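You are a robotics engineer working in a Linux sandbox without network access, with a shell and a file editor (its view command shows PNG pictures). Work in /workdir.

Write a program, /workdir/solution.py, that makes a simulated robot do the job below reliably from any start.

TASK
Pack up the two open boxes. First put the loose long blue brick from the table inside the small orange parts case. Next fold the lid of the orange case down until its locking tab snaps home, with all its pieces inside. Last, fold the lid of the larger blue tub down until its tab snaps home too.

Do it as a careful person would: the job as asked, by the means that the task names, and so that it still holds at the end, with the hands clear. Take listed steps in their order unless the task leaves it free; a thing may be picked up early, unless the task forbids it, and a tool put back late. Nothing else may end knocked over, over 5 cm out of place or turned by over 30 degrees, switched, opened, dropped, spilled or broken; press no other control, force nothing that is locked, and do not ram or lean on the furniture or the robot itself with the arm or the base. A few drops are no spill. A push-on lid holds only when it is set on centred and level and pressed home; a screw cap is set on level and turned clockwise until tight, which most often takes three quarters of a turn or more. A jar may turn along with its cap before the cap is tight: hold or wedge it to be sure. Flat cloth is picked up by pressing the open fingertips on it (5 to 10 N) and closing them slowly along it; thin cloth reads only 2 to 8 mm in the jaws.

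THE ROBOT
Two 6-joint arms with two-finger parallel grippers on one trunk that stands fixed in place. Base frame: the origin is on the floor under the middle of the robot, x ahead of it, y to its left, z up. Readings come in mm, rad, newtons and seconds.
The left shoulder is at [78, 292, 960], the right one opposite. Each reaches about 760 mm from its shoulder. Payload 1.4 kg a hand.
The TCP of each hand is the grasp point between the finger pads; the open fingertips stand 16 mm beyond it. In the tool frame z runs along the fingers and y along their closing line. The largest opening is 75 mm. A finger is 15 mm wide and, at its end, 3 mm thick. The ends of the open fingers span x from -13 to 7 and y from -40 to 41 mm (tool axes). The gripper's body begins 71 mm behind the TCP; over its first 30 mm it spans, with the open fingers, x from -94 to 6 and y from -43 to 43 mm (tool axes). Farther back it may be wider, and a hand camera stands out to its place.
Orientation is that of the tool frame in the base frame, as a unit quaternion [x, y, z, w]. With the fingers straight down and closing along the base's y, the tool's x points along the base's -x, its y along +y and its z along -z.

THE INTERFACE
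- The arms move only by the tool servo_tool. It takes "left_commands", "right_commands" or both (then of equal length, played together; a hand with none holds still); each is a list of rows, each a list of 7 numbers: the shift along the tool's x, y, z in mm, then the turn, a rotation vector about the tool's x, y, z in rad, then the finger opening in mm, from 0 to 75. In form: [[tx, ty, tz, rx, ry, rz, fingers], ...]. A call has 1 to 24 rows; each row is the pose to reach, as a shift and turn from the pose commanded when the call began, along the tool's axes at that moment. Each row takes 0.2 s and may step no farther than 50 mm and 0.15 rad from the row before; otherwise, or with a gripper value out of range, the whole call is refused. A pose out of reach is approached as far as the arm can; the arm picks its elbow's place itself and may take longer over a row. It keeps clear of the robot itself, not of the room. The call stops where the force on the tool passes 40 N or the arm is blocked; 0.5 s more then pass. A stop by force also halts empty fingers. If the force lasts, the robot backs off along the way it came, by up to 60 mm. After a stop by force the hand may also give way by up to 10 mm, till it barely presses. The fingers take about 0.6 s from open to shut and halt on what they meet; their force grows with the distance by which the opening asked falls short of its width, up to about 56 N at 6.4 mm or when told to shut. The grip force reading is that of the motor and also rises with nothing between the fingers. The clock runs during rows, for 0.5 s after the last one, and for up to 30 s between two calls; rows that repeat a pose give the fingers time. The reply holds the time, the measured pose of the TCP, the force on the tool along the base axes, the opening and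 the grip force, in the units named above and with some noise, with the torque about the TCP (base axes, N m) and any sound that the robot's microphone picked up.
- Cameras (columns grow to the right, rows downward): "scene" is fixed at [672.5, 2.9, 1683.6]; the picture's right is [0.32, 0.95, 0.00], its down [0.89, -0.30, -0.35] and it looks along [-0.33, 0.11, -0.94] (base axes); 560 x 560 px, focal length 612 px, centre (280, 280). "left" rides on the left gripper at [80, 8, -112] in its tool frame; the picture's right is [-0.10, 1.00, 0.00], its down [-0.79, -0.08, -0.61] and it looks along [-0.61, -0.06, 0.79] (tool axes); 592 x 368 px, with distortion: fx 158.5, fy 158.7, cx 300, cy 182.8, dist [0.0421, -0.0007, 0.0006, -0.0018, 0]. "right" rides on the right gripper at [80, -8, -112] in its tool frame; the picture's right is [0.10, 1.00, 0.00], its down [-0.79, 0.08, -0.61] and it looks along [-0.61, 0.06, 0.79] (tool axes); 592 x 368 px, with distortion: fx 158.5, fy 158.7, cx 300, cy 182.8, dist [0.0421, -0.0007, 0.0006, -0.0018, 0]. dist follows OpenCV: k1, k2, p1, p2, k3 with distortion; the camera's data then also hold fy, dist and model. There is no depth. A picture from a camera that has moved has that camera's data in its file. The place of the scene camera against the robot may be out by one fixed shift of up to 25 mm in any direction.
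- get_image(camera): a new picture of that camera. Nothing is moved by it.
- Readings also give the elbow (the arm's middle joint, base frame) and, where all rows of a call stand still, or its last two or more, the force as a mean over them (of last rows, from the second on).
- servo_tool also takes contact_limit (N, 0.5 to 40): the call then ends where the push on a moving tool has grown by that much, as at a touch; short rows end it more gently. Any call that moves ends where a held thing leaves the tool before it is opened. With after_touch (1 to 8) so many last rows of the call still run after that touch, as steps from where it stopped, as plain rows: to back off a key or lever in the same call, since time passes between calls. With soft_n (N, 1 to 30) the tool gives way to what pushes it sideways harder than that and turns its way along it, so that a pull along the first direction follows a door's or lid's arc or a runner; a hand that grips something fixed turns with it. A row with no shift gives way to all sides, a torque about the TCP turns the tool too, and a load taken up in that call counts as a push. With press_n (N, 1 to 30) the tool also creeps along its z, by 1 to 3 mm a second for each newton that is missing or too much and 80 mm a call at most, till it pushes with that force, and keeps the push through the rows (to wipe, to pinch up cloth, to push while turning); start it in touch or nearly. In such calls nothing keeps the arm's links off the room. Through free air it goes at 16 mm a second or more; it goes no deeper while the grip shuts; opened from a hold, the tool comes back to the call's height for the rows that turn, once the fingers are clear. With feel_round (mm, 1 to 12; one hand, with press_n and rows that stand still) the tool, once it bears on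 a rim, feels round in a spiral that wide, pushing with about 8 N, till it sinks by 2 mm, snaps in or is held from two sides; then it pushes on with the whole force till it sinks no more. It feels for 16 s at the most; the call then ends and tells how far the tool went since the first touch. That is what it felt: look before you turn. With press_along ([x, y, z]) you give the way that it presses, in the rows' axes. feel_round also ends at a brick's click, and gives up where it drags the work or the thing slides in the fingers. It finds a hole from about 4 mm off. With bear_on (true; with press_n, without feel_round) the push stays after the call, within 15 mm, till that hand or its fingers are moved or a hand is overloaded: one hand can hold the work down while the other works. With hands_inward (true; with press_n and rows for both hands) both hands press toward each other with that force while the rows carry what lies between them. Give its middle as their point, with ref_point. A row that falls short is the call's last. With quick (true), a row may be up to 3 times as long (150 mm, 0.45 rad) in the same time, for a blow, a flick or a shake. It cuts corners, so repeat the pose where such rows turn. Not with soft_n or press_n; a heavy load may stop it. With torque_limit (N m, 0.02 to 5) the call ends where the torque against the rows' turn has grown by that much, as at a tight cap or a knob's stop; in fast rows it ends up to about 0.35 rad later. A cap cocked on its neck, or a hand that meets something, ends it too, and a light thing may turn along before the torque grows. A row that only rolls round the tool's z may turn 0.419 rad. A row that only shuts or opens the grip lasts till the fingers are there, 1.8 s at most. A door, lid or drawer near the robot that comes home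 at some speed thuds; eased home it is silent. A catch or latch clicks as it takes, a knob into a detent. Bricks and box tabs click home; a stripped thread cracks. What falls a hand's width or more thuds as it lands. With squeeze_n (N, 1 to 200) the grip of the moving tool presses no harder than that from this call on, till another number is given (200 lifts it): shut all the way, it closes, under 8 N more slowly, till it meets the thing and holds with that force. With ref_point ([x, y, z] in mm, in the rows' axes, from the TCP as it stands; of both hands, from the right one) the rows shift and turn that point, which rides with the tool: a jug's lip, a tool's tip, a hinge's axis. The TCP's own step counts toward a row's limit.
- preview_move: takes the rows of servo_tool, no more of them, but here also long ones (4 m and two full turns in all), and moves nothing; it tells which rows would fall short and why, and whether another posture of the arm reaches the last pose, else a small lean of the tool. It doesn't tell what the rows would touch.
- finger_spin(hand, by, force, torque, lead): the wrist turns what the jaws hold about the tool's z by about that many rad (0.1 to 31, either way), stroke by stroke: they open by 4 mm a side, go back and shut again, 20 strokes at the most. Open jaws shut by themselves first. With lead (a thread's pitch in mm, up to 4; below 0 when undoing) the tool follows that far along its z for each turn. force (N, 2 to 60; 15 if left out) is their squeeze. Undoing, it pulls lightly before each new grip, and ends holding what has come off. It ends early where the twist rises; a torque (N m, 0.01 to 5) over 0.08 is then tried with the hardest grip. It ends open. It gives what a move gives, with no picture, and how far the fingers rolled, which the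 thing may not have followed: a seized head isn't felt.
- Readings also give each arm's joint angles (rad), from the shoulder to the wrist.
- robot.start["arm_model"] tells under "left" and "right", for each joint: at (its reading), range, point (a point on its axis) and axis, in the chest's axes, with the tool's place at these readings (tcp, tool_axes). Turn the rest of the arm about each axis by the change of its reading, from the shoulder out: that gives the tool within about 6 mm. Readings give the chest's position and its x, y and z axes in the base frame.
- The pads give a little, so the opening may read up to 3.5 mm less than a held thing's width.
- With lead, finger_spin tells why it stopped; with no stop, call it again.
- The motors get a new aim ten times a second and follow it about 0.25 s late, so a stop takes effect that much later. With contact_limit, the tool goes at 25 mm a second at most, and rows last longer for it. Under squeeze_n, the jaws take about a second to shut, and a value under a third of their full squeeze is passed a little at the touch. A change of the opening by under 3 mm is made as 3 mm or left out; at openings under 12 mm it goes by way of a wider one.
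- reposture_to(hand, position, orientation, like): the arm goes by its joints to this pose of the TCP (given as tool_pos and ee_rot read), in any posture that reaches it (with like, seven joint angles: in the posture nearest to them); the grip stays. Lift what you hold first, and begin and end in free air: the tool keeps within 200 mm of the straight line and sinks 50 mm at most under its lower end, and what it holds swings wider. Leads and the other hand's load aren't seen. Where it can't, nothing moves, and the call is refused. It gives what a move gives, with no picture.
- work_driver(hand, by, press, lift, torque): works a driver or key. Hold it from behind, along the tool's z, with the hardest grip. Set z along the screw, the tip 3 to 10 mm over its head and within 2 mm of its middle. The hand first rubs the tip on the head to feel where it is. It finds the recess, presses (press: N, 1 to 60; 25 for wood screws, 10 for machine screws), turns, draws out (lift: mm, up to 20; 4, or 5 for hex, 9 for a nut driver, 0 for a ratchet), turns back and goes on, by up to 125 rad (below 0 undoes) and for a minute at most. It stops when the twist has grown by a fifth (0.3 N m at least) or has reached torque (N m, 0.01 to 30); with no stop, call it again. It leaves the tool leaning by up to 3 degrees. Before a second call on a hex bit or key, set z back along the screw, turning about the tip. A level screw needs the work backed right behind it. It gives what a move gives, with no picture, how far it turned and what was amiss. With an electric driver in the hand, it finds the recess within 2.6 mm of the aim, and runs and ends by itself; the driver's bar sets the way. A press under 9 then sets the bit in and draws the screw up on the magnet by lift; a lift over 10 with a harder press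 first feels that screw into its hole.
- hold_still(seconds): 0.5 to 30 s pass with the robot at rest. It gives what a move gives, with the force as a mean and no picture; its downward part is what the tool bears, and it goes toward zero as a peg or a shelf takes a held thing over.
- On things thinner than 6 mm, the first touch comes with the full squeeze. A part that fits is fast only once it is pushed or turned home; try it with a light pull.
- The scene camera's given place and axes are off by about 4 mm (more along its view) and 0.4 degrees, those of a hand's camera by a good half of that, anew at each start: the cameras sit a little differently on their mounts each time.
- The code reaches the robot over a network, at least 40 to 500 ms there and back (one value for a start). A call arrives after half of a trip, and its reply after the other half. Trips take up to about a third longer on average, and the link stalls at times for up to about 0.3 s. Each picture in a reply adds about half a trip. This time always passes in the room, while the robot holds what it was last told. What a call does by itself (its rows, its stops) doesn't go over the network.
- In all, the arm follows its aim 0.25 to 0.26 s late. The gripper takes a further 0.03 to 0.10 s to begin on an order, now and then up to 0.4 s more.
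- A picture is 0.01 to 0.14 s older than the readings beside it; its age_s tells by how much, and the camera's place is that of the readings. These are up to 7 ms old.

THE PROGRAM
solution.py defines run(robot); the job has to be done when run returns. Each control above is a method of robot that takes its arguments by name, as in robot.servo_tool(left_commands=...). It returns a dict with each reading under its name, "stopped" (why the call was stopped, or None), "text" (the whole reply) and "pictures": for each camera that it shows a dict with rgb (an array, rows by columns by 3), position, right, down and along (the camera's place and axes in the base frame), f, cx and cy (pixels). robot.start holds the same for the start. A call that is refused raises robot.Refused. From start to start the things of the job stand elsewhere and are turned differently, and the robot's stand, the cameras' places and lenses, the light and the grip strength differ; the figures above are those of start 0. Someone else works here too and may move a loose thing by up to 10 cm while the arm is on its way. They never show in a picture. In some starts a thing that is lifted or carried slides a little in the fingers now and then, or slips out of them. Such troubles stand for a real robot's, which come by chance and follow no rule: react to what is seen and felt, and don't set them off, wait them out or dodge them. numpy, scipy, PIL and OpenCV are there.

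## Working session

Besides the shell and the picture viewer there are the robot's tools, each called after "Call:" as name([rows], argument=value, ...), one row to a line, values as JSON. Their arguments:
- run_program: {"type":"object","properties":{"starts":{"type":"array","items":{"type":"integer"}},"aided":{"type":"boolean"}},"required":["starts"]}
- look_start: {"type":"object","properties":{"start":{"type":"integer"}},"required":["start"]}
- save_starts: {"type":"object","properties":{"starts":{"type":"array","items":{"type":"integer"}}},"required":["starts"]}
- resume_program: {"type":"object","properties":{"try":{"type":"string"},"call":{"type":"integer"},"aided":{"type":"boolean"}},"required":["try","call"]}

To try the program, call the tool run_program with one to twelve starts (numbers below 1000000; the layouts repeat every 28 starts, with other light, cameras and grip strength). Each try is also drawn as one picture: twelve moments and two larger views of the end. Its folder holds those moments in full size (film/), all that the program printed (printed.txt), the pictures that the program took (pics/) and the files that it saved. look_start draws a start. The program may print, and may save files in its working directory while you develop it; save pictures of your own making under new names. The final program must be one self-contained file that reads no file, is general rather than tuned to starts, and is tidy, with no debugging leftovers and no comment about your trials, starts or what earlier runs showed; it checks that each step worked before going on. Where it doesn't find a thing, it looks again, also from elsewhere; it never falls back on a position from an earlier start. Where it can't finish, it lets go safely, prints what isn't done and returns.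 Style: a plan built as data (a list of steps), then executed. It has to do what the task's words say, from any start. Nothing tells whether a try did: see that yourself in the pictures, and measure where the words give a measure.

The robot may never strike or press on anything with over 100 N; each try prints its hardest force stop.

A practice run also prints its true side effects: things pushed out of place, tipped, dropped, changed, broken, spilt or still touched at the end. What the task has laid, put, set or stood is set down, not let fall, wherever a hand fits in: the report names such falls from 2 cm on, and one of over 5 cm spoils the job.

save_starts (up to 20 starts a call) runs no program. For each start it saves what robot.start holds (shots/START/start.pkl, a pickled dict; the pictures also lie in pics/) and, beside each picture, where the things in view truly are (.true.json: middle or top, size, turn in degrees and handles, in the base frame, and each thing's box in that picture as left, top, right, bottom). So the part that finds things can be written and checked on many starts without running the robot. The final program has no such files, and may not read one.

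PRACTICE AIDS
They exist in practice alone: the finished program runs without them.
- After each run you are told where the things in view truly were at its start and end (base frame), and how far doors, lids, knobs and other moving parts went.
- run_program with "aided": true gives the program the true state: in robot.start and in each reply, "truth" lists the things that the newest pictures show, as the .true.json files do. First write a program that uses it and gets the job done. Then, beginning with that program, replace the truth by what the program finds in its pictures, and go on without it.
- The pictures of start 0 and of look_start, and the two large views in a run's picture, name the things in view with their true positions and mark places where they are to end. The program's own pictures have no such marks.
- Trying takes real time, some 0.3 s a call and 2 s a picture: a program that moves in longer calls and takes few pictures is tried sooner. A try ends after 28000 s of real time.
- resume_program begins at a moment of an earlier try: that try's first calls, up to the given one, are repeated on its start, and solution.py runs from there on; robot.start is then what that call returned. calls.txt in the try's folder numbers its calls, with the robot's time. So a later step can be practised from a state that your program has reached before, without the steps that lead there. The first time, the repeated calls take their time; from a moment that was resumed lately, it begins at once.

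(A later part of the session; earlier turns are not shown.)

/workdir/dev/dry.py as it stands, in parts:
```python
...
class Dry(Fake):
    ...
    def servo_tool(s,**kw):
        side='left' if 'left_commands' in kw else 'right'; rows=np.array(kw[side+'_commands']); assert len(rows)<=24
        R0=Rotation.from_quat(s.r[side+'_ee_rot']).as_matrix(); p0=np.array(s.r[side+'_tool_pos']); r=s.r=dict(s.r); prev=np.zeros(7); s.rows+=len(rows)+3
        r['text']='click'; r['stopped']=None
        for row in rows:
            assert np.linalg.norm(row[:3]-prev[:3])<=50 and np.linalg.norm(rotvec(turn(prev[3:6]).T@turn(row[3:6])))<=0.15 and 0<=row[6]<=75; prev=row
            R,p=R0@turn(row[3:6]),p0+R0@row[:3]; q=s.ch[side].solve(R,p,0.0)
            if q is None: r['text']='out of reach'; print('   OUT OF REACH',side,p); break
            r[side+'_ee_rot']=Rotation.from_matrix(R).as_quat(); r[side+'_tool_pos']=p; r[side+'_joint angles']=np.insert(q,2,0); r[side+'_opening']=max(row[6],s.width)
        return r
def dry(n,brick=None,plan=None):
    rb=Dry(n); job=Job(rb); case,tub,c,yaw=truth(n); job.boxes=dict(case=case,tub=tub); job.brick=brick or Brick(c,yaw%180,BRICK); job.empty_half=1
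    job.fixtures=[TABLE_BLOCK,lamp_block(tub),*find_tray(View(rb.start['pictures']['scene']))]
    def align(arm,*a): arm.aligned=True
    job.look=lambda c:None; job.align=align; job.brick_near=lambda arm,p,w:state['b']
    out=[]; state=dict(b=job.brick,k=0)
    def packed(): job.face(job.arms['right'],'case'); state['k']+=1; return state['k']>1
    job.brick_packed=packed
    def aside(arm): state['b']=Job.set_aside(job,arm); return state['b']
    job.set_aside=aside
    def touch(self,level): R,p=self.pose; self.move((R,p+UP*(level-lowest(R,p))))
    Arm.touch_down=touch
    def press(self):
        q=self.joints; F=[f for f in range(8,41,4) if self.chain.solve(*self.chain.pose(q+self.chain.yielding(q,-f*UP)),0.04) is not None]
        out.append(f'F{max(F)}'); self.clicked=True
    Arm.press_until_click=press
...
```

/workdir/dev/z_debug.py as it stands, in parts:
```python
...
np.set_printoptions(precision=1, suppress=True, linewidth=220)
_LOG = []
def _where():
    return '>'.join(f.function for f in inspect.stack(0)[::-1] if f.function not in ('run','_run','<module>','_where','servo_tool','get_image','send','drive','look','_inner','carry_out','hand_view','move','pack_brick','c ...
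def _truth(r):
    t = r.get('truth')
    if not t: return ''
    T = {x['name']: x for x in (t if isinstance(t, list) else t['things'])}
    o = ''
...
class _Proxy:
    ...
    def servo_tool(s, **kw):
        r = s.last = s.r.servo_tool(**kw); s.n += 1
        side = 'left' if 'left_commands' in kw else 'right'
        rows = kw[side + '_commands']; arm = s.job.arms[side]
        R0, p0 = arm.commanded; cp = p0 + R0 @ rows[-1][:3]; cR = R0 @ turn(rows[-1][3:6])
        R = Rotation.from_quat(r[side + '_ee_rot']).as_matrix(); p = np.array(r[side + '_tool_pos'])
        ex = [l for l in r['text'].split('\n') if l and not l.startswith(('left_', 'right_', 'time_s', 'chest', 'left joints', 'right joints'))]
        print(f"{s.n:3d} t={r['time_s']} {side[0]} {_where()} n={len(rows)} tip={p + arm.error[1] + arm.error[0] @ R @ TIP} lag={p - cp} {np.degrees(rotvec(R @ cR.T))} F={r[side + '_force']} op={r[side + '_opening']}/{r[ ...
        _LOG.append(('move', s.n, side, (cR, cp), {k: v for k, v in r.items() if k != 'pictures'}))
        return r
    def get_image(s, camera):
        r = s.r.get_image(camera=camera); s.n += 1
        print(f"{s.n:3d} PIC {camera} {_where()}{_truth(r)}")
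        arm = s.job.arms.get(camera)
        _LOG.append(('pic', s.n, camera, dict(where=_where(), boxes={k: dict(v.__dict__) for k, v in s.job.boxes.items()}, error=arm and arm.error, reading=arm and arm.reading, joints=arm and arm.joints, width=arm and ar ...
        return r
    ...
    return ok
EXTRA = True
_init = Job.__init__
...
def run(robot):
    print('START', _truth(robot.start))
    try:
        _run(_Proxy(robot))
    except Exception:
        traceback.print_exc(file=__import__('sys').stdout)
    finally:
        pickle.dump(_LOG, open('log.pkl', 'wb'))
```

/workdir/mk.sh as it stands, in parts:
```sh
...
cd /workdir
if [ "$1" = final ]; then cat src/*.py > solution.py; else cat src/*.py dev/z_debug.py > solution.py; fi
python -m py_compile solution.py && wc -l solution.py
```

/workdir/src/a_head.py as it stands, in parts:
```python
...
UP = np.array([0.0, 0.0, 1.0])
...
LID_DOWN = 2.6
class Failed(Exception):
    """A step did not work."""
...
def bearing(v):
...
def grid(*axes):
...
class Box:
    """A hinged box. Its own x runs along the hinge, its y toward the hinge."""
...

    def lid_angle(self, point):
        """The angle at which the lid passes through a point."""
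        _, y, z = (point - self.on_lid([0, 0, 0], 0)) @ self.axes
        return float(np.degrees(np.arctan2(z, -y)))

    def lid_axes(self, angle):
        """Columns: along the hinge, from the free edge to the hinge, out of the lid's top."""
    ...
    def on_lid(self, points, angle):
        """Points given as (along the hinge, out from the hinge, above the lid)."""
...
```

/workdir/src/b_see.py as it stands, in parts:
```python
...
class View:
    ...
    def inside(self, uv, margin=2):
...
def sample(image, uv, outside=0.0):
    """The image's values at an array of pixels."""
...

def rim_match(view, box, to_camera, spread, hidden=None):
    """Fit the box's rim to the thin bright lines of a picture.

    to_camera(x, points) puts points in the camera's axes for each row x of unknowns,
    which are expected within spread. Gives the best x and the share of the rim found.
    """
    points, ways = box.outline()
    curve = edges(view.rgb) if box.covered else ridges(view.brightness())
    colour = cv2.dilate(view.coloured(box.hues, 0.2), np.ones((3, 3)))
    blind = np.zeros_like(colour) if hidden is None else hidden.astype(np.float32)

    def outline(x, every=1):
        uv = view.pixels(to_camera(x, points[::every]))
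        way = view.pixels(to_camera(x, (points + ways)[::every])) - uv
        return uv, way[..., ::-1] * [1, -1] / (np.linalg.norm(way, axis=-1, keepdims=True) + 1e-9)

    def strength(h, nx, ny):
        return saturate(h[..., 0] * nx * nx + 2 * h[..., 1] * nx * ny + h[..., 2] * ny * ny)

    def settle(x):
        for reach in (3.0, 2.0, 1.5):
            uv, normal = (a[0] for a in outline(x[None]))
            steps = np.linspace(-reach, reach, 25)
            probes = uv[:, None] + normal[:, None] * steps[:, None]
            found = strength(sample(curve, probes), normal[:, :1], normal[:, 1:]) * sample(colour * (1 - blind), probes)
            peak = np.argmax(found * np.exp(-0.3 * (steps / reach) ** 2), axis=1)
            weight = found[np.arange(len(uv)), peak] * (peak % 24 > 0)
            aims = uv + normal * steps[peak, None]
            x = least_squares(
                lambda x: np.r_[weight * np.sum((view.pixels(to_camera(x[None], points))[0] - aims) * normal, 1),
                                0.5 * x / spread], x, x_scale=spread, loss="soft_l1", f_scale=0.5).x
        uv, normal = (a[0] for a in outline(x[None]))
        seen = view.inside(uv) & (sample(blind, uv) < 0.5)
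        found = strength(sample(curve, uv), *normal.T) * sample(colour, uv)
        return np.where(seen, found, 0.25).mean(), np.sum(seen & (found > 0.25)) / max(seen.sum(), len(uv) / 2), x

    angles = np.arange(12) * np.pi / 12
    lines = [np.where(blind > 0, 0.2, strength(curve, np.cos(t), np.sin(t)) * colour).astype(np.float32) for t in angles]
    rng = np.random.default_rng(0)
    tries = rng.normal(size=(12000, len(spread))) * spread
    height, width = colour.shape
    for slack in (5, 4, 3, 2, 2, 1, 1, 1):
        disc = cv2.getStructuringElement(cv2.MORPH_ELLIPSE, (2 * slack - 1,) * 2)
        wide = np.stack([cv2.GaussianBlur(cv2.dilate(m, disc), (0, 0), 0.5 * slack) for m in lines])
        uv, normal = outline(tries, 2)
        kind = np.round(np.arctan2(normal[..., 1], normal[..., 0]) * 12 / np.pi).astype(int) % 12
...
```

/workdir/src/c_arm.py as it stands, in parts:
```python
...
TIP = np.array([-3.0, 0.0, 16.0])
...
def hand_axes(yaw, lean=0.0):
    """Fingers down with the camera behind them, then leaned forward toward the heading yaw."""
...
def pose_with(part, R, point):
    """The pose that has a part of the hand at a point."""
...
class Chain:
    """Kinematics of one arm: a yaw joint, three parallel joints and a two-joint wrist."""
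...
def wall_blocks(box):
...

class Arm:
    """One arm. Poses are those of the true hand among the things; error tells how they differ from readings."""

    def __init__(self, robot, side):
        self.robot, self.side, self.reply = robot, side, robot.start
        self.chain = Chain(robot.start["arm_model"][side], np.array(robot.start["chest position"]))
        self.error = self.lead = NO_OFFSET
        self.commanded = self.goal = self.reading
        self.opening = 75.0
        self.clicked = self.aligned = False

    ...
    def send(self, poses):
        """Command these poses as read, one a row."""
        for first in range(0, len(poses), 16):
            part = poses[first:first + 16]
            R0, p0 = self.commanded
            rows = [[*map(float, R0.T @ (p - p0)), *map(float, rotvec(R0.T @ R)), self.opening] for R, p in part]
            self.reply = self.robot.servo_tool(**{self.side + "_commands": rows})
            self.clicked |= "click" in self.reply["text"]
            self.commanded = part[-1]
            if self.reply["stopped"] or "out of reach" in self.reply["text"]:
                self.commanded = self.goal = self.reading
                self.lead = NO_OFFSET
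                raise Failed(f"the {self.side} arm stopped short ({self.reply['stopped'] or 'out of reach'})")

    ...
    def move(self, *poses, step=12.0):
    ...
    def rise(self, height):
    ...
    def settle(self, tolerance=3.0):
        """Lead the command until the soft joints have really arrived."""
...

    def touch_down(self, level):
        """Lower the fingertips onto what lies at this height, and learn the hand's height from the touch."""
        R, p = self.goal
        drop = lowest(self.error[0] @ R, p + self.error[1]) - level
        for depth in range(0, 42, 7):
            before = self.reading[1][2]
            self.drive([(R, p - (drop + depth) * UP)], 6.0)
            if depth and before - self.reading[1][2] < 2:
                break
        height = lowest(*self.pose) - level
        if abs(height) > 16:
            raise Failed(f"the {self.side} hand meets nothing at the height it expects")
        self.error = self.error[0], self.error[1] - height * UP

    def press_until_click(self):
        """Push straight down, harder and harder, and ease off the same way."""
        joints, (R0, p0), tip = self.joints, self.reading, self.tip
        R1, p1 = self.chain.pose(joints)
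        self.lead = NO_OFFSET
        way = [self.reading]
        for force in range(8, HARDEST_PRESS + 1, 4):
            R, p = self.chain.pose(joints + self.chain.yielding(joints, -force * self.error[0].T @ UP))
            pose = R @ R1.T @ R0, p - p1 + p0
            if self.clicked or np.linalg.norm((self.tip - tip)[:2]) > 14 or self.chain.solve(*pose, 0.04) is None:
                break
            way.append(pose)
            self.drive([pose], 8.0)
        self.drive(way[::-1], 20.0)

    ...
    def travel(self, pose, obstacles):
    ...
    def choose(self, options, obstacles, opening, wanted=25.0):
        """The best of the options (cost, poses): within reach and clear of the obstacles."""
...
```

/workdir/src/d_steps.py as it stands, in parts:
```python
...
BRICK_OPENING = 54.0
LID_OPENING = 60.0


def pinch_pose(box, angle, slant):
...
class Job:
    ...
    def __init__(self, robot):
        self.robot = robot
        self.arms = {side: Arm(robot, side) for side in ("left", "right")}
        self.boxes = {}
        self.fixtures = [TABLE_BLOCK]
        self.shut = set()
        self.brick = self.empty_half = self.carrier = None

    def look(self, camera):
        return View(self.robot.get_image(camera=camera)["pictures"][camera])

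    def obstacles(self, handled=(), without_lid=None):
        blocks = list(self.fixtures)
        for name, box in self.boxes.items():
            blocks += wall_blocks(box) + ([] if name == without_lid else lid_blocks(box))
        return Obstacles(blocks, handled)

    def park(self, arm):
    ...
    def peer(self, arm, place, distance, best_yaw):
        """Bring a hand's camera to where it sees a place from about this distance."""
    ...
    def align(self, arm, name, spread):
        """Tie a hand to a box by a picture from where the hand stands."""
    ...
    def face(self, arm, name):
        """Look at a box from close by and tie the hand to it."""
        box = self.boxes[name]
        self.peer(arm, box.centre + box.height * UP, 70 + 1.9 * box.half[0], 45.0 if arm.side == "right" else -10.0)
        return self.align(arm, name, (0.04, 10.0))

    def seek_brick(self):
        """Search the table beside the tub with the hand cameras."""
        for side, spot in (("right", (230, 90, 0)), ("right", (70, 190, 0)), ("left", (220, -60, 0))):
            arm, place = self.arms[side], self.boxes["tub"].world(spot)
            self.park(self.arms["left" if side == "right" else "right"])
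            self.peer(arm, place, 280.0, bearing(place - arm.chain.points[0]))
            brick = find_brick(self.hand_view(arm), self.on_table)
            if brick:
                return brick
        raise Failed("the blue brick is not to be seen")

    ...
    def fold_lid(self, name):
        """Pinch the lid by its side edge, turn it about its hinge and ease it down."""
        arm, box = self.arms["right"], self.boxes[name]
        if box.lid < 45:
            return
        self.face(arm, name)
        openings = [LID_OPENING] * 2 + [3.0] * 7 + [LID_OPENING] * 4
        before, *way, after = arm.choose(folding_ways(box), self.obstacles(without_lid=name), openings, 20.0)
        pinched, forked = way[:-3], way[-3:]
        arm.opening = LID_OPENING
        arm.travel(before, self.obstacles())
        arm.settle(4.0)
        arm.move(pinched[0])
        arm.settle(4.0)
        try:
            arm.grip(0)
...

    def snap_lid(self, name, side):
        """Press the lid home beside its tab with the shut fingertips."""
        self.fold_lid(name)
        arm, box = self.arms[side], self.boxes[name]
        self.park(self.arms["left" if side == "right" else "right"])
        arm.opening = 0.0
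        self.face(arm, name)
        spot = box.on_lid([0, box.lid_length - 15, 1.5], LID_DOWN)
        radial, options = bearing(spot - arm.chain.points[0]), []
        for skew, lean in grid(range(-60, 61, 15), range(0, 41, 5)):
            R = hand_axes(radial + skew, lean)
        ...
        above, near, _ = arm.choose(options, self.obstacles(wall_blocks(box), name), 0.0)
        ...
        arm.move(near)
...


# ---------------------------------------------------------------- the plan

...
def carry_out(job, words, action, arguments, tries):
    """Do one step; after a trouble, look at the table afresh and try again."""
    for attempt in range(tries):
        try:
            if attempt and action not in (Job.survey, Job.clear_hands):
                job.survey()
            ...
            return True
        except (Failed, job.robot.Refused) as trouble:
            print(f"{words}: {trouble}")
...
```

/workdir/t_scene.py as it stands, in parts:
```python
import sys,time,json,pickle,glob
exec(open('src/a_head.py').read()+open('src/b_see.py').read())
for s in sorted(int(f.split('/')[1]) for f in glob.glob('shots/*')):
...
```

```bash
cd /workdir; grep -h -o "heard: [a-z ,]*" runs/00[56]*/printed.txt | sort | uniq -c; grep -n "click" runs/00[56]*/printed.txt | grep heard | cut -c1-210; sed -n 10,65p runs/006_start13/printed.txt | cut -c1-200
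```

```text
     12 heard: click
      1 heard: click stops so far
runs/005_start4/printed.txt:112: 95 t=130.0 r snap_lid>press n=3 tip=[ 557.  -150.9  808. ] lag=[50.1 14.9 58. ] [  3.4 -12.1  -0. ] F=[-1.8, -1.4, 13.4] op=0.0/38.8 heard: click
runs/005_start4/printed.txt:168:147 t=202.8 l snap_lid>press n=3 tip=[538.9 299.8 826.6] lag=[45.1  3.  53.4] [  0.9 -11.8   0.5] F=[-5.0, 0.9, 13.7] op=0.0/40.0 heard: click
runs/006_start0/printed.txt:82: 64 t=125.1 r snap_lid>press_until_click n=4 tip=[ 612.6 -150.7  805.3] lag=[38.3  8.9 56.6] [  2.  -10.   -0.6] F=[2.1, 0.4, 11.8] op=0.0/40.2 heard: click
runs/006_start0/printed.txt:117: 95 t=187.2 l snap_lid>touch_down n=2 tip=[506.5 339.3 831.4] lag=[ 0.7 -1.8  8.2] [-0.  -0.8 -0.4] F=[0.0, 0.2, 1.6] op=0.0/43.6 heard: click
runs/006_start13/printed.txt:93: 73 t=122.2 r snap_lid>press_until_click n=3 tip=[ 544.4 -123.8  807.2] lag=[37.1 11.8 60.8] [ 3.7 -9.6 -0.1] F=[-8.0, -3.3, 1.6] op=0.0/0.1 heard: click stops so far: 1, the har
runs/006_start15/printed.txt:77: 59 t=125.1 r snap_lid>press_until_click n=4 tip=[ 669.6 -253.9  806.6] lag=[49.7  4.7 70.3] [  1.3 -12.8  -0.2] F=[2.1, -0.1, 12.9] op=0.0/40.5 heard: click
runs/006_start15/printed.txt:112: 90 t=191.3 l snap_lid>press_until_click n=3 tip=[580.3 259.2 838.7] lag=[16.9 -1.5 27.6] [-0.3 -5.  -0.1] F=[-5.9, 0.6, 5.7] op=0.0/41.8 heard: click
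runs/006_start17/printed.txt:100: 74 t=153.2 r snap_lid>press_until_click n=3 tip=[ 578.3 -155.3  804.8] lag=[43.7 10.7 63.7] [  3.  -11.1  -0.1] F=[-2.4, -0.9, 16.1] op=0.0/39.8 heard: click
runs/006_start17/printed.txt:135:105 t=222.2 l snap_lid>press_until_click n=3 tip=[541.1 306.6 837.4] lag=[32.5 -0.5 48.7] [ 0.  -9.1 -0.1] F=[4.1, 0.3, 15.6] op=0.0/42.6 heard: click
runs/006_start2/printed.txt:77: 59 t=108.4 r snap_lid>press_until_click n=3 tip=[ 531.  -111.3  802.9] lag=[33.1 13.8 53.1] [ 3.7 -8.5 -0.1] F=[-5.2, -2.4, 14.1] op=0.0/42.5 heard: click
runs/006_start2/printed.txt:109: 87 t=168.3 l snap_lid>touch_down n=2 tip=[514.2 331.  844. ] lag=[ 1.5 -1.6 13.2] [-0.2 -1.2 -0.6] F=[-0.1, 0.1, 5.8] op=0.0/45.5 heard: click
runs/006_start26/printed.txt:72: 54 t=108.1 r snap_lid>touch_down n=2 tip=[524.2 -93.5 812.5] lag=[ 3.3  1.3 13.8] [ 0.7 -0.9 -0.1] F=[2.8, 0.7, 5.4] op=0.0/38.0 heard: click
runs/006_start26/printed.txt:108: 86 t=176.0 l snap_lid>touch_down n=2 tip=[487.  364.8 826.6] lag=[ 1.7 -0.9  9.1] [-0.  -0.7 -0.4] F=[0.7, -0.3, 3.6] op=0.0/44.0 heard: click
STEP put the blue brick into the orange case
  5 t=18.4 r brick_packed>face>peer>travel n=13 tip=[ 517.2 -207.   925.4] lag=[-1.7 -3.8  0.1] [-0.4  0.3 -0.7] F=[-8.7, -0.5, -1.8] op=75.1/0.1
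  6 PIC right brick_packed>face>align case=[574, -150, 782],-135,0 lid=115 lid=115 brick=[436, 179, 766],100,0
       hand_error [-2.1  3.1  1.2] [-4.7 -9.  -8.6] share=1.00
       shows_brick False
  7 t=23.7 r pick_brick>travel n=16 tip=[420.7 167.2 839.4] lag=[ 0.7 -1.4  2.3] [ 0.1 -0.3 -0.2] F=[-6.0, -6.3, -0.6] op=54.0/0.0
  8 t=24.7 r pick_brick>travel n=2 tip=[431.5 180.1 806.2] lag=[ 2.6 -0.9  3.6] [ 0.4 -0.6 -0.2] F=[-9.0, -9.0, 0.0] op=54.0/0.0
  9 t=25.7 r pick_brick>settle n=1 tip=[427.5 178.9 799.8] lag=[ 0.8 -2.8  0.2] [ 0.1 -0.3 -0.1] F=[-10.9, -10.0, 0.3] op=54.0/0.1
 10 t=26.5 r pick_brick>settle n=1 tip=[430.2 184.  808.4] lag=[2.3 0.6 6.6] [ 0.6 -0.9 -0. ] F=[-7.9, -8.6, -0.4] op=54.0/0.1
 11 t=27.4 r pick_brick>settle n=1 tip=[428.3 181.1 799.7] lag=[1.5 0.2 2.7] [ 0.2 -0.6 -0.1] F=[3.3, 2.4, 0.4] op=54.0/0.0
 12 PIC right pick_brick>brick_near case=[574, -150, 782],-135,0 lid=115  tub=[553, 295, 798],-135,0 lid=115 brick=[436, 179, 766],100,0
       find_brick [418.8 209.2 765. ] 100 [32. 16. 10.]
 13 t=29.2 r pick_brick>travel n=4 tip=[417.8 211.1 796.5] lag=[-0.6 -2.8 -5.9] [-0.6  0.6  0.3] F=[8.7, 9.3, -0.9] op=54.0/0.0
 14 t=30.2 r pick_brick>settle n=1 tip=[420.7 214.5 804.2] lag=[ 1.5 -1.7 -3. ] [-0.3  0.2  0.1] F=[8.9, 10.3, -0.3] op=54.0/0.0
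 15 PIC right pick_brick>brick_near case=[574, -150, 782],-135,0 lid=115  tub=[553, 295, 798],-135,0 lid=115 brick=[436, 179, 766],100,0
       find_brick [421.2 207.1 765. ] 99 [32. 16. 10.]
 16 t=31.6 r pick_brick n=2 tip=[421.8 213.7 794.2] lag=[ 0.1 -0.4  1.9] [-0.1  0.2  0.1] F=[3.2, 3.8, 0.8] op=54.0/0.2
 17 t=33.1 r pick_brick>touch_down n=4 tip=[423.2 216.4 781.5] lag=[ 1.4  2.1 11.5] [ 0.7 -0.6 -0. ] F=[0.1, -0.3, 2.8] op=54.0/0.1
 18 t=34.1 r pick_brick>touch_down n=2 tip=[422.7 216.8 776.1] lag=[ 0.9  2.5 13.1] [ 0.7 -0.4  0.1] F=[2.5, 2.7, 2.2] op=54.0/0.2
 19 t=35.1 r pick_brick>touch_down n=2 tip=[422.9 216.6 775. ] lag=[ 1.1  2.3 19. ] [ 0.6 -0.3  0.1] F=[-4.6, -7.2, 5.3] op=54.2/0.1
 20 PIC right pick_brick>brick_near case=[574, -150, 782],-135,0 lid=115  tub=[553, 295, 798],-135,0 lid=115 brick=[436, 179, 766],100,0
       find_brick [425.2 183.1 765. ] 98 [32. 16. 10.]
 21 t=37.1 r pick_brick n=5 tip=[419.6 212.3 791.1] lag=[ -2.   -1.7 -11. ] [-0.6  0.7  0.1] F=[-2.3, -3.8, -1.8] op=54.0/0.0
 22 t=38.3 r pick_brick n=3 tip=[421.1 183.  781.7] lag=[ -2.8  -2.2 -10.2] [-1.2  0.7 -0.2] F=[7.3, 7.4, 0.1] op=54.0/0.1
 23 t=39.7 r pick_brick>touch_down n=4 tip=[424.  186.8 775.6] lag=[-0.1  1.3  5.7] [-0.  -0.3 -0.2] F=[0.4, 1.0, 0.9] op=54.0/0.0
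 24 t=40.7 r pick_brick>touch_down n=2 tip=[424.5 188.2 773. ] lag=[ 0.3  2.7 10.1] [ 0.2 -0.7 -0.3] F=[-3.1, -3.9, 2.9] op=54.0/0.1
 25 t=41.7 r pick_brick>touch_down n=2 tip=[424.3 186.9 764.7] lag=[0.2 1.4 8.8] [-0.  -0.3 -0.2] F=[-4.5, -2.5, 3.4] op=54.0/0.5
 26 t=42.7 r pick_brick>touch_down n=2 tip=[424.6 186.7 764.1] lag=[ 0.5  1.2 15.1] [ 0.2 -0.1 -0.2] F=[-6.6, -6.9, 4.7] op=54.0/0.7
 27 PIC right pick_brick>brick_near case=[574, -150, 782],-135,0 lid=115  tub=[553, 295, 798],-135,0 lid=115 brick=[436, 179, 766],100,0
       find_brick [425.5 187.8 765. ] 98 [32. 16. 10.]
 28 t=44.6 r pick_brick n=5 tip=[421.3 182.8 787.8] lag=[ -2.5  -2.5 -14.2] [-1.1  1.  -0. ] F=[0.3, -0.5, -1.8] op=54.0/0.1
 29 t=45.5 r pick_brick n=1 tip=[427.1 192.9 802.9] lag=[ 2.2  1.4 10.5] [ 0.8 -0.7  0.1] F=[-7.2, -6.7, 0.0] op=54.0/0.0
 30 t=46.9 r pick_brick>touch_down n=4 tip=[426.4 192.7 780.4] lag=[ 1.5  1.2 10.3] [ 0.6 -0.6  0.2] F=[3.7, 4.4, 1.2] op=54.0/0.2
 31 t=47.9 r pick_brick>touch_down n=2 tip=[426.8 193.  773.9] lag=[ 1.9  1.5 10.8] [ 0.6 -0.6  0.2] F=[0.2, 0.6, 1.7] op=54.0/0.0
 32 t=48.9 r pick_brick>touch_down n=2 tip=[425.9 191.7 766.1] lag=[ 1.1  0.3 10.1] [ 0.3 -0.2  0. ] F=[-1.8, -2.2, 2.2] op=54.0/0.2
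 33 t=49.9 r pick_brick>touch_down n=2 tip=[425.9 192.1 765.5] lag=[ 1.1  0.7 16.5] [ 0.3 -0.2  0. ] F=[-1.8, -2.4, 4.6] op=54.2/0.4
 34 PIC right pick_brick>brick_near case=[574, -150, 782],-135,0 lid=115  tub=[553, 295, 798],-135,0 lid=115 brick=[436, 179, 766],100,0
       find_brick [424.  190.6 765. ] 99 [32. 16. 10.]
 35 t=51.9 r pick_brick>grip n=3 tip=[426.3 196.2 766. ] lag=[ 1.5  4.6 17.1] [ 1.3 -0.2  0.1] F=[-1.2, -2.1, 2.7] op=14.8/58.1
 36 t=53.7 r pick_brick>rise n=6 tip=[426.3 193.8 799.3] lag=[  0.1  -2.2 -11.6] [-0.8  0.8 -0.1] F=[7.1, 9.2, -2.1] op=14.8/58.0
 37 t=57.7 r place_brick>travel n=16 tip=[542.  -69.3 821.1] lag=[-2.3  0.9 -8.6] [-0.3  0.9  0.6] F=[-3.8, -1.7, -1.3] op=14.8/58.0
 38 t=59.4 r place_brick>travel n=5 tip=[ 544.1 -172.8  816.1] lag=[-1.8  3.1 -7.8] [0.1 0.8 0.4] F=[11.1, 2.4, 0.1] op=14.8/58.3
 39 PIC right place_brick>align case=[574, -150, 782],-135,0 lid=115 lid=115 brick=[544, -172, 828],46,19
       hand_error [-2.4  3.2  2.1] [-6.5 -8.9 -7. ] share=0.82
 40 t=61.5 r place_brick n=1 tip=[ 544.7 -173.1  822. ] lag=[-1.3  2.8 -2. ] [0.1 0.3 0.7] F=[-2.5, -1.6, 0.9] op=14.8/57.8
 41 t=62.9 r place_brick n=4 tip=[ 547.7 -173.9  793. ] lag=[1.5 2.  6.9] [ 0.4 -0.5  0.3] F=[1.1, 0.6, 1.8] op=14.8/57.8
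 42 t=64.3 r place_brick>release>touch_down n=4 tip=[ 548.5 -173.4  774.8] lag=[2.3 2.5 8. ] [ 0.4 -0.6  0.3] F=[1.7, 0.6, 1.9] op=14.8/57.7
 43 t=65.3 r place_brick>release>touch_down n=2 tip=[ 548.5 -173.7  771. ] lag=[ 2.3  2.2 11.2] [ 0.5 -0.7  0.3] F=[0.2, 0.6, 3.8] op=14.8/58.0
 44 t=66.3 r place_brick>release>touch_down n=2 tip=[ 548.5 -173.4  770.4] lag=[ 2.3  2.5 17.6] [ 0.5 -0.7  0.3] F=[-2.5, 0.1, 7.1] op=14.8/58.3
 45 t=67.8 r place_brick>release>grip n=3 tip=[ 549.6 -173.3  761.6] lag=[ 3.3  2.6 12.3] [ 0.3 -1.   0.3] F=[-2.9, -0.1, 4.4] op=26.6/0.1
 46 t=70.0 r place_brick>release n=8 tip=[ 541.6 -175.4  823.3] lag=[ -4.2   0.7 -10.6] [-0.2  1.2  0.1] F=[0.8, 0.0, -2.1] op=26.6/0.1
 47 t=73.0 r brick_packed>face>peer>travel n=11 tip=[ 554.9 -166.9  892.8] lag=[0.3 0.6 6.6] [-0.2 -0.8  0.1] F=[0.0, 1.3, 1.8] op=26.6/0.0
 48 PIC right brick_packed>face>align case=[574, -150, 782],-135,0 lid=115 lid=115 brick=[550, -173, 770],45,0
       hand_error [-2.8  3.6  1.9] [-2.8 -8.1 -9.6] share=0.94
       shows_brick True
STEP fold down the lid of the orange case
```

```bash
cd /workdir; python - <<'EOF'
import re
def sub(f,a,b,n=1):
    s=open(f).read(); assert s.count(a)>=1,(f,a); 
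    if n==1: assert s.count(a)==1,(f,a,s.count(a))
    open(f,'w').write(s.replace(a,b))
A,B,C,D='src/a_head.py','src/b_see.py','src/c_arm.py','src/d_steps.py'
# unused bits
sub(A,'''    def lid_angle(self, point):
        """The angle at which the lid passes through a point."""
        _, y, z = (point - self.on_lid([0, 0, 0], 0)) @ self.axes
        return float(np.degrees(np.arctan2(z, -y)))

''','')
sub(B,'def rim_match(view, box, to_camera, spread, hidden=None):','def rim_match(view, box, to_camera, spread):')
sub(B,'''    blind = np.zeros_like(colour) if hidden is None else hidden.astype(np.float32)
''','')
sub(B,'sample(colour * (1 - blind), probes)','sample(colour, probes)')
sub(B,'seen = view.inside(uv) & (sample(blind, uv) < 0.5)','seen = view.inside(uv)')
sub(B,'lines = [np.where(blind > 0, 0.2, strength(curve, np.cos(t), np.sin(t)) * colour).astype(np.float32) for t in angles]','lines = [np.float32(strength(curve, np.cos(t), np.sin(t)) * colour) for t in angles]')
# clicks
sub(C,'''class Arm:
    """One arm.''','''class Link:
    """The way to the robot. It notes a click whichever call hears it."""

    def __init__(self, robot):
        self.robot, self.start, self.clicked = robot, robot.start, False

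    def call(self, control, **arguments):
        try:
            reply = getattr(self.robot, control)(**arguments)
        except self.robot.Refused as refusal:
            raise Failed(f"the robot refuses ({refusal})") from refusal
        self.clicked |= "click" in reply["text"].partition("heard:")[2]
        return reply


class Arm:
    """One arm.''')
sub(C,'''    def __init__(self, robot, side):
        self.robot, self.side, self.reply = robot, side, robot.start
        self.chain = Chain(robot.start["arm_model"][side], np.array(robot.start["chest position"]))''','''    def __init__(self, link, side):
        self.link, self.side, self.reply = link, side, link.start
        self.chain = Chain(link.start["arm_model"][side], np.array(link.start["chest position"]))''')
sub(C,'self.clicked = self.aligned = False','self.aligned = False')
sub(C,'''            self.reply = self.robot.servo_tool(**{self.side + "_commands": rows})
            self.clicked |= "click" in self.reply["text"]
''','''            self.reply = self.link.call("servo_tool", **{self.side + "_commands": rows})
''')
sub(C,'if self.clicked or np.linalg','if self.link.clicked or np.linalg')
sub(C,'''    def touch_down(self, level):''','''    def touch_down(self, level, tolerance=16.0):''')
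sub(C,'if abs(height) > 16:','if abs(height) > tolerance:')
sub(D,'''        self.robot = robot
        self.arms = {side: Arm(robot, side) for side in ("left", "right")}''','''        self.link = Link(robot)
        self.arms = {side: Arm(self.link, side) for side in ("left", "right")}''')
sub(D,'self.robot.get_image(camera=camera)','self.link.call("get_image", camera=camera)')
sub(D,'except (Failed, job.robot.Refused) as trouble:','except Failed as trouble:')
sub(D,'''        self.face(arm, name)
        openings =''','''        self.face(arm, name)
        self.link.clicked = False
        openings =''')
s=open(D).read()
i=s.index('    def snap_lid('); j=s.index('# ---------------------------------------------------------------- the plan')
s=s[:i]+'''    def press_lid(self, arm, name):
        """Press a lid beside its tab with the shut fingertips."""
        box = self.boxes[name]
        self.park(self.other(arm))
        arm.opening = 0.0
        self.face(arm, name)
        spot = box.on_lid([0, box.lid_length - 15, 1.5], LID_DOWN)
        radial, options = bearing(spot - arm.chain.points[0]), []
        for skew, lean in grid(range(-60, 61, 15), range(0, 41, 5)):
            R = hand_axes(radial + skew, lean)
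            options.append((lean / 40 + abs(skew) / 200, [pose_with(TIP, R, spot + up * UP) for up in (45, 22, 0)]))
        above, near, _ = arm.choose(options, self.obstacles(wall_blocks(box), name), 0.0)
        arm.travel(above, self.obstacles())
        arm.move(near)
        arm.settle()
        try:
            arm.touch_down(spot[2] - 3, 22.0)
            arm.press_until_click()
        except Failed:
            if not self.link.clicked:  # the jolt of the snap itself may stop the arm
                raise
        arm.rise(50)

    def snap_lid(self, name, side):
        self.fold_lid(name)
        if not self.link.clicked:
            self.press_lid(self.arms[side], name)
        if not self.link.clicked:
            raise Failed(f"the tab of the {self.boxes[name].name} has not snapped home")
        self.shut.add(name)
        self.link.clicked = False


'''+s[j:]
open(D,'w').write(s)
sub(D,'''    def obstacles(self, handled''','''    def other(self, arm):
        return self.arms["left" if arm.side == "right" else "right"]

    def obstacles(self, handled''')
sub(D,'self.park(self.arms["left" if side == "right" else "right"])','self.park(self.other(arm))')
sub(D,'''        box = self.boxes[name]
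        self.peer(arm, box.centre + box.height * UP, 70 + 1.9 * box.half[0], 45.0 if arm.side == "right" else -10.0)
        return self.align(arm, name, (0.04, 10.0))
''','''        box = self.boxes[name]
        for swing, farther in ((0, 0), (-35, 40), (25, 20)):
            yaw = (45.0 if arm.side == "right" else -10.0) + swing
            self.peer(arm, box.centre + box.height * UP, 70 + 1.9 * box.half[0] + farther, yaw)
            view = self.align(arm, name, (0.04, 10.0))
            if view:
                return view
        raise Failed(f"the {arm.side} hand does not see the {box.name} where it was")
''')
EOF
grep -n "align" src/d_steps.py; grep -n "heard" -r runs/006_start13/calls.txt | head -3; python - <<'EOF'
import pickle
log=pickle.load(open('/workdir/runs/006_start13/log.pkl','rb'))
for e in log:
    if e[0]=='move' and 'click' in e[4]['text']: print(e[4]['text']); print(e[4].keys())
EOF
```

```text
108:        arm.travel(*arm.choose(options, self.obstacles(), arm.opening, 35 if arm.aligned else 60), self.obstacles())
110:    def align(self, arm, name, spread):
116:        arm.error, arm.aligned = error, True
118:            if not other.aligned:
128:            view = self.align(arm, name, (0.04, 10.0))
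215:        self.align(arm, "case", (0.025, 6.0))
time_s: 122.2
left_tool_pos: [250.1, 420.0, 999.4]
left_ee_rot: [-0.258, 0.966, 0.0, -0.002]
left_force: [-0.5, 0.3, -0.7]
left_wrist_torque: [0.0, 0.01, -0.01]
left_opening: 75.1
left_gripper_force: 0.0
left_joint angles: [-0.555, -0.007, 0.0, 1.756, 1.396, 1.573, -0.031]
left_elbow: [74.9, 309.0, 1224.1]
right_tool_pos: [550.8, -115.5, 825.7]
right_ee_rot: [-0.151, 0.973, 0.042, 0.169]
right_force: [-8.0, -3.3, 1.6]
right_wrist_torque: [0.02, -0.01, -0.04]
right_opening: 0.0
right_gripper_force: 0.1
right_joint angles: [0.351, 0.953, 0.0, 1.044, 0.794, 1.555, 0.045]
right_elbow: [280.7, -219.0, 1113.2]
right joints allow a turn about the tool's z of: [2.094, -2.094]
chest position: [0.0, -0.1, 959.9]
chest axes: [[1.0, 0.0, 0.0], [0.0, 1.0, 0.0], [0.0, 0.0, 1.0]]
heard: click
stops so far: 1, the hardest at 40 N
stopped in row 2 (right hand): the force on the tool passed its limit at 40 N (the readings are from after the stop); the commanded pose is now the measured one
dict_keys(['stopped', 'text', 'time_s', 'left_tool_pos', 'left_ee_rot', 'left_force', 'left_wrist_torque', 'left_opening', 'left_gripper_force', 'left_joint angles', 'left_elbow', 'right_tool_pos', 'right_ee_rot', 'right_force', 'right_wrist_torque', 'right_opening', 'right_gripper_force', 'right_joint angles', 'right_elbow', "right joints allow a turn about the tool's z of", 'chest position', 'chest axes', 'heard', 'stops so far', 'stopped in row 2 (right hand)', 'truth'])
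```

```bash
cd /workdir; cat > dev/ed.py <<'EOF'
def sub(f,a,b):
    s=open(f).read(); assert s.count(a)==1,(f,a,s.count(a))
    open(f,'w').write(s.replace(a,b))
A,B,C,D,Z='src/a_head.py','src/b_see.py','src/c_arm.py','src/d_steps.py','dev/z_debug.py'
EOF
python - <<'EOF'
exec(open('dev/ed.py').read())
sub(C,'"click" in reply["text"].partition("heard:")[2]','"click" in reply["text"]')
sub(D,'''        for swing, farther in ((0, 0), (-35, 40), (25, 20)):
            yaw = (45.0 if arm.side == "right" else -10.0) + swing
            self.peer(arm, box.centre + box.height * UP, 70 + 1.9 * box.half[0] + farther, yaw)
            view = self.align(arm, name, (0.04, 10.0))
            if view:
                return view
        raise Failed(f"the {arm.side} hand does not see the {box.name} where it was")
''','''        swing, farther = VIEWPOINTS[self.attempt % len(VIEWPOINTS)]
        yaw = (45.0 if arm.side == "right" else -10.0) + swing
        self.peer(arm, box.centre + box.height * UP, 70 + 1.9 * box.half[0] + farther, yaw)
        return self.align(arm, name, (0.04, 10.0))
''')
sub(D,'''LID_OPENING = 60.0
''','''LID_OPENING = 60.0
VIEWPOINTS = [(0, 0), (-30, 30), (20, 15)]  # how far round and back a hand's camera goes on further tries
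''')
sub(D,'''        self.shut = set()
''','''        self.shut = set()
        self.attempt = 0
''')
sub(D,'''    for attempt in range(tries):
        try:
            if attempt and''','''    for job.attempt in range(tries):
        try:
            if job.attempt and''')
sub(D,'''        self.align(arm, "case", (0.025, 6.0))
''','''        try:
            self.align(arm, "case", (0.025, 6.0))
        except Failed:
            self.face(arm, "case")
            arm.travel(above, self.obstacles())
''')
# debug output to a file
sub(Z,'''_LOG = []
''','''_LOG = []
import builtins
_DBG = []
def print(*a, file=None):
    line = ' '.join(map(str, a)); _DBG.append(line)
    if inspect.stack(0)[1].function in ('carry_out', 'run') and not line.startswith(('STEP', 'START')): builtins.print(line[:200])
''')
sub(Z,'''        traceback.print_exc(file=__import__('sys').stdout)
    finally:
''','''        print(traceback.format_exc()[-190:]); _DBG.append(traceback.format_exc())
    finally:
        open('debug.txt', 'w').write('\\n'.join(_DBG) + '\\n')
''')
sub(Z,"'carry_out','hand_view'","'carry_out','call','hand_view'")
sub(Z,"EXTRA = True","EXTRA = False")
sub(Z,"    ex = [l for l in r['text'].split('\\n') if l and not l.startswith(('left_',","    ex = [l for l in r['text'].split('\\n') if l and not l.startswith(('stops so', 'left_',")
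sub(Z,"""{_where()}{_truth(r)}")""","""{_where()}{_truth(r)}", r.get('heard', ''))""")
sub('dev/dry.py',"self.clicked=True","self.link.clicked=True")
sub('dev/dry.py',"r['text']='click'","r['text']=''")
sub('dev/dry.py',"def touch(self,level):","def touch(self,level,tol=0):")
sub('dev/dry.py',"def dry(","""def lid_angle(self,point):
    _,y,z=(point-self.on_lid([0,0,0],0))@self.axes
    return float(np.degrees(np.arctan2(z,-y)))
Box.lid_angle=lid_angle
def dry(""")
EOF
./mk.sh; python dev/dry.py 0 13 26
```

```text
1216 solution.py
0 127s cpu4 peerr(45,40 g65) graspr(141,0 g56) placer(48,30 g10) fold(30,18 g20 s0.5) pressr(-15,30 g25) F40 fold(30,12 g19) pressl(5,5 g81 s0.1) F40
13 108s cpu4 peerr(30,40 g57) graspr(91,40 g30 s0.1) placer(45,20 g13) fold(65,18 g25 s0.3) pressr(20,15 g47) F40 fold(30,12 g19) pressl(5,5 g81 s0.1) F40
26 107s cpu4 peerr(45,40 g49) graspr(64,35 g43) placer(45,20 g17) fold(65,18 g25 s0.7) pressr(26,10 g47 s0.1) F40 fold(30,12 g18) pressl(10,5 g81) F40
```

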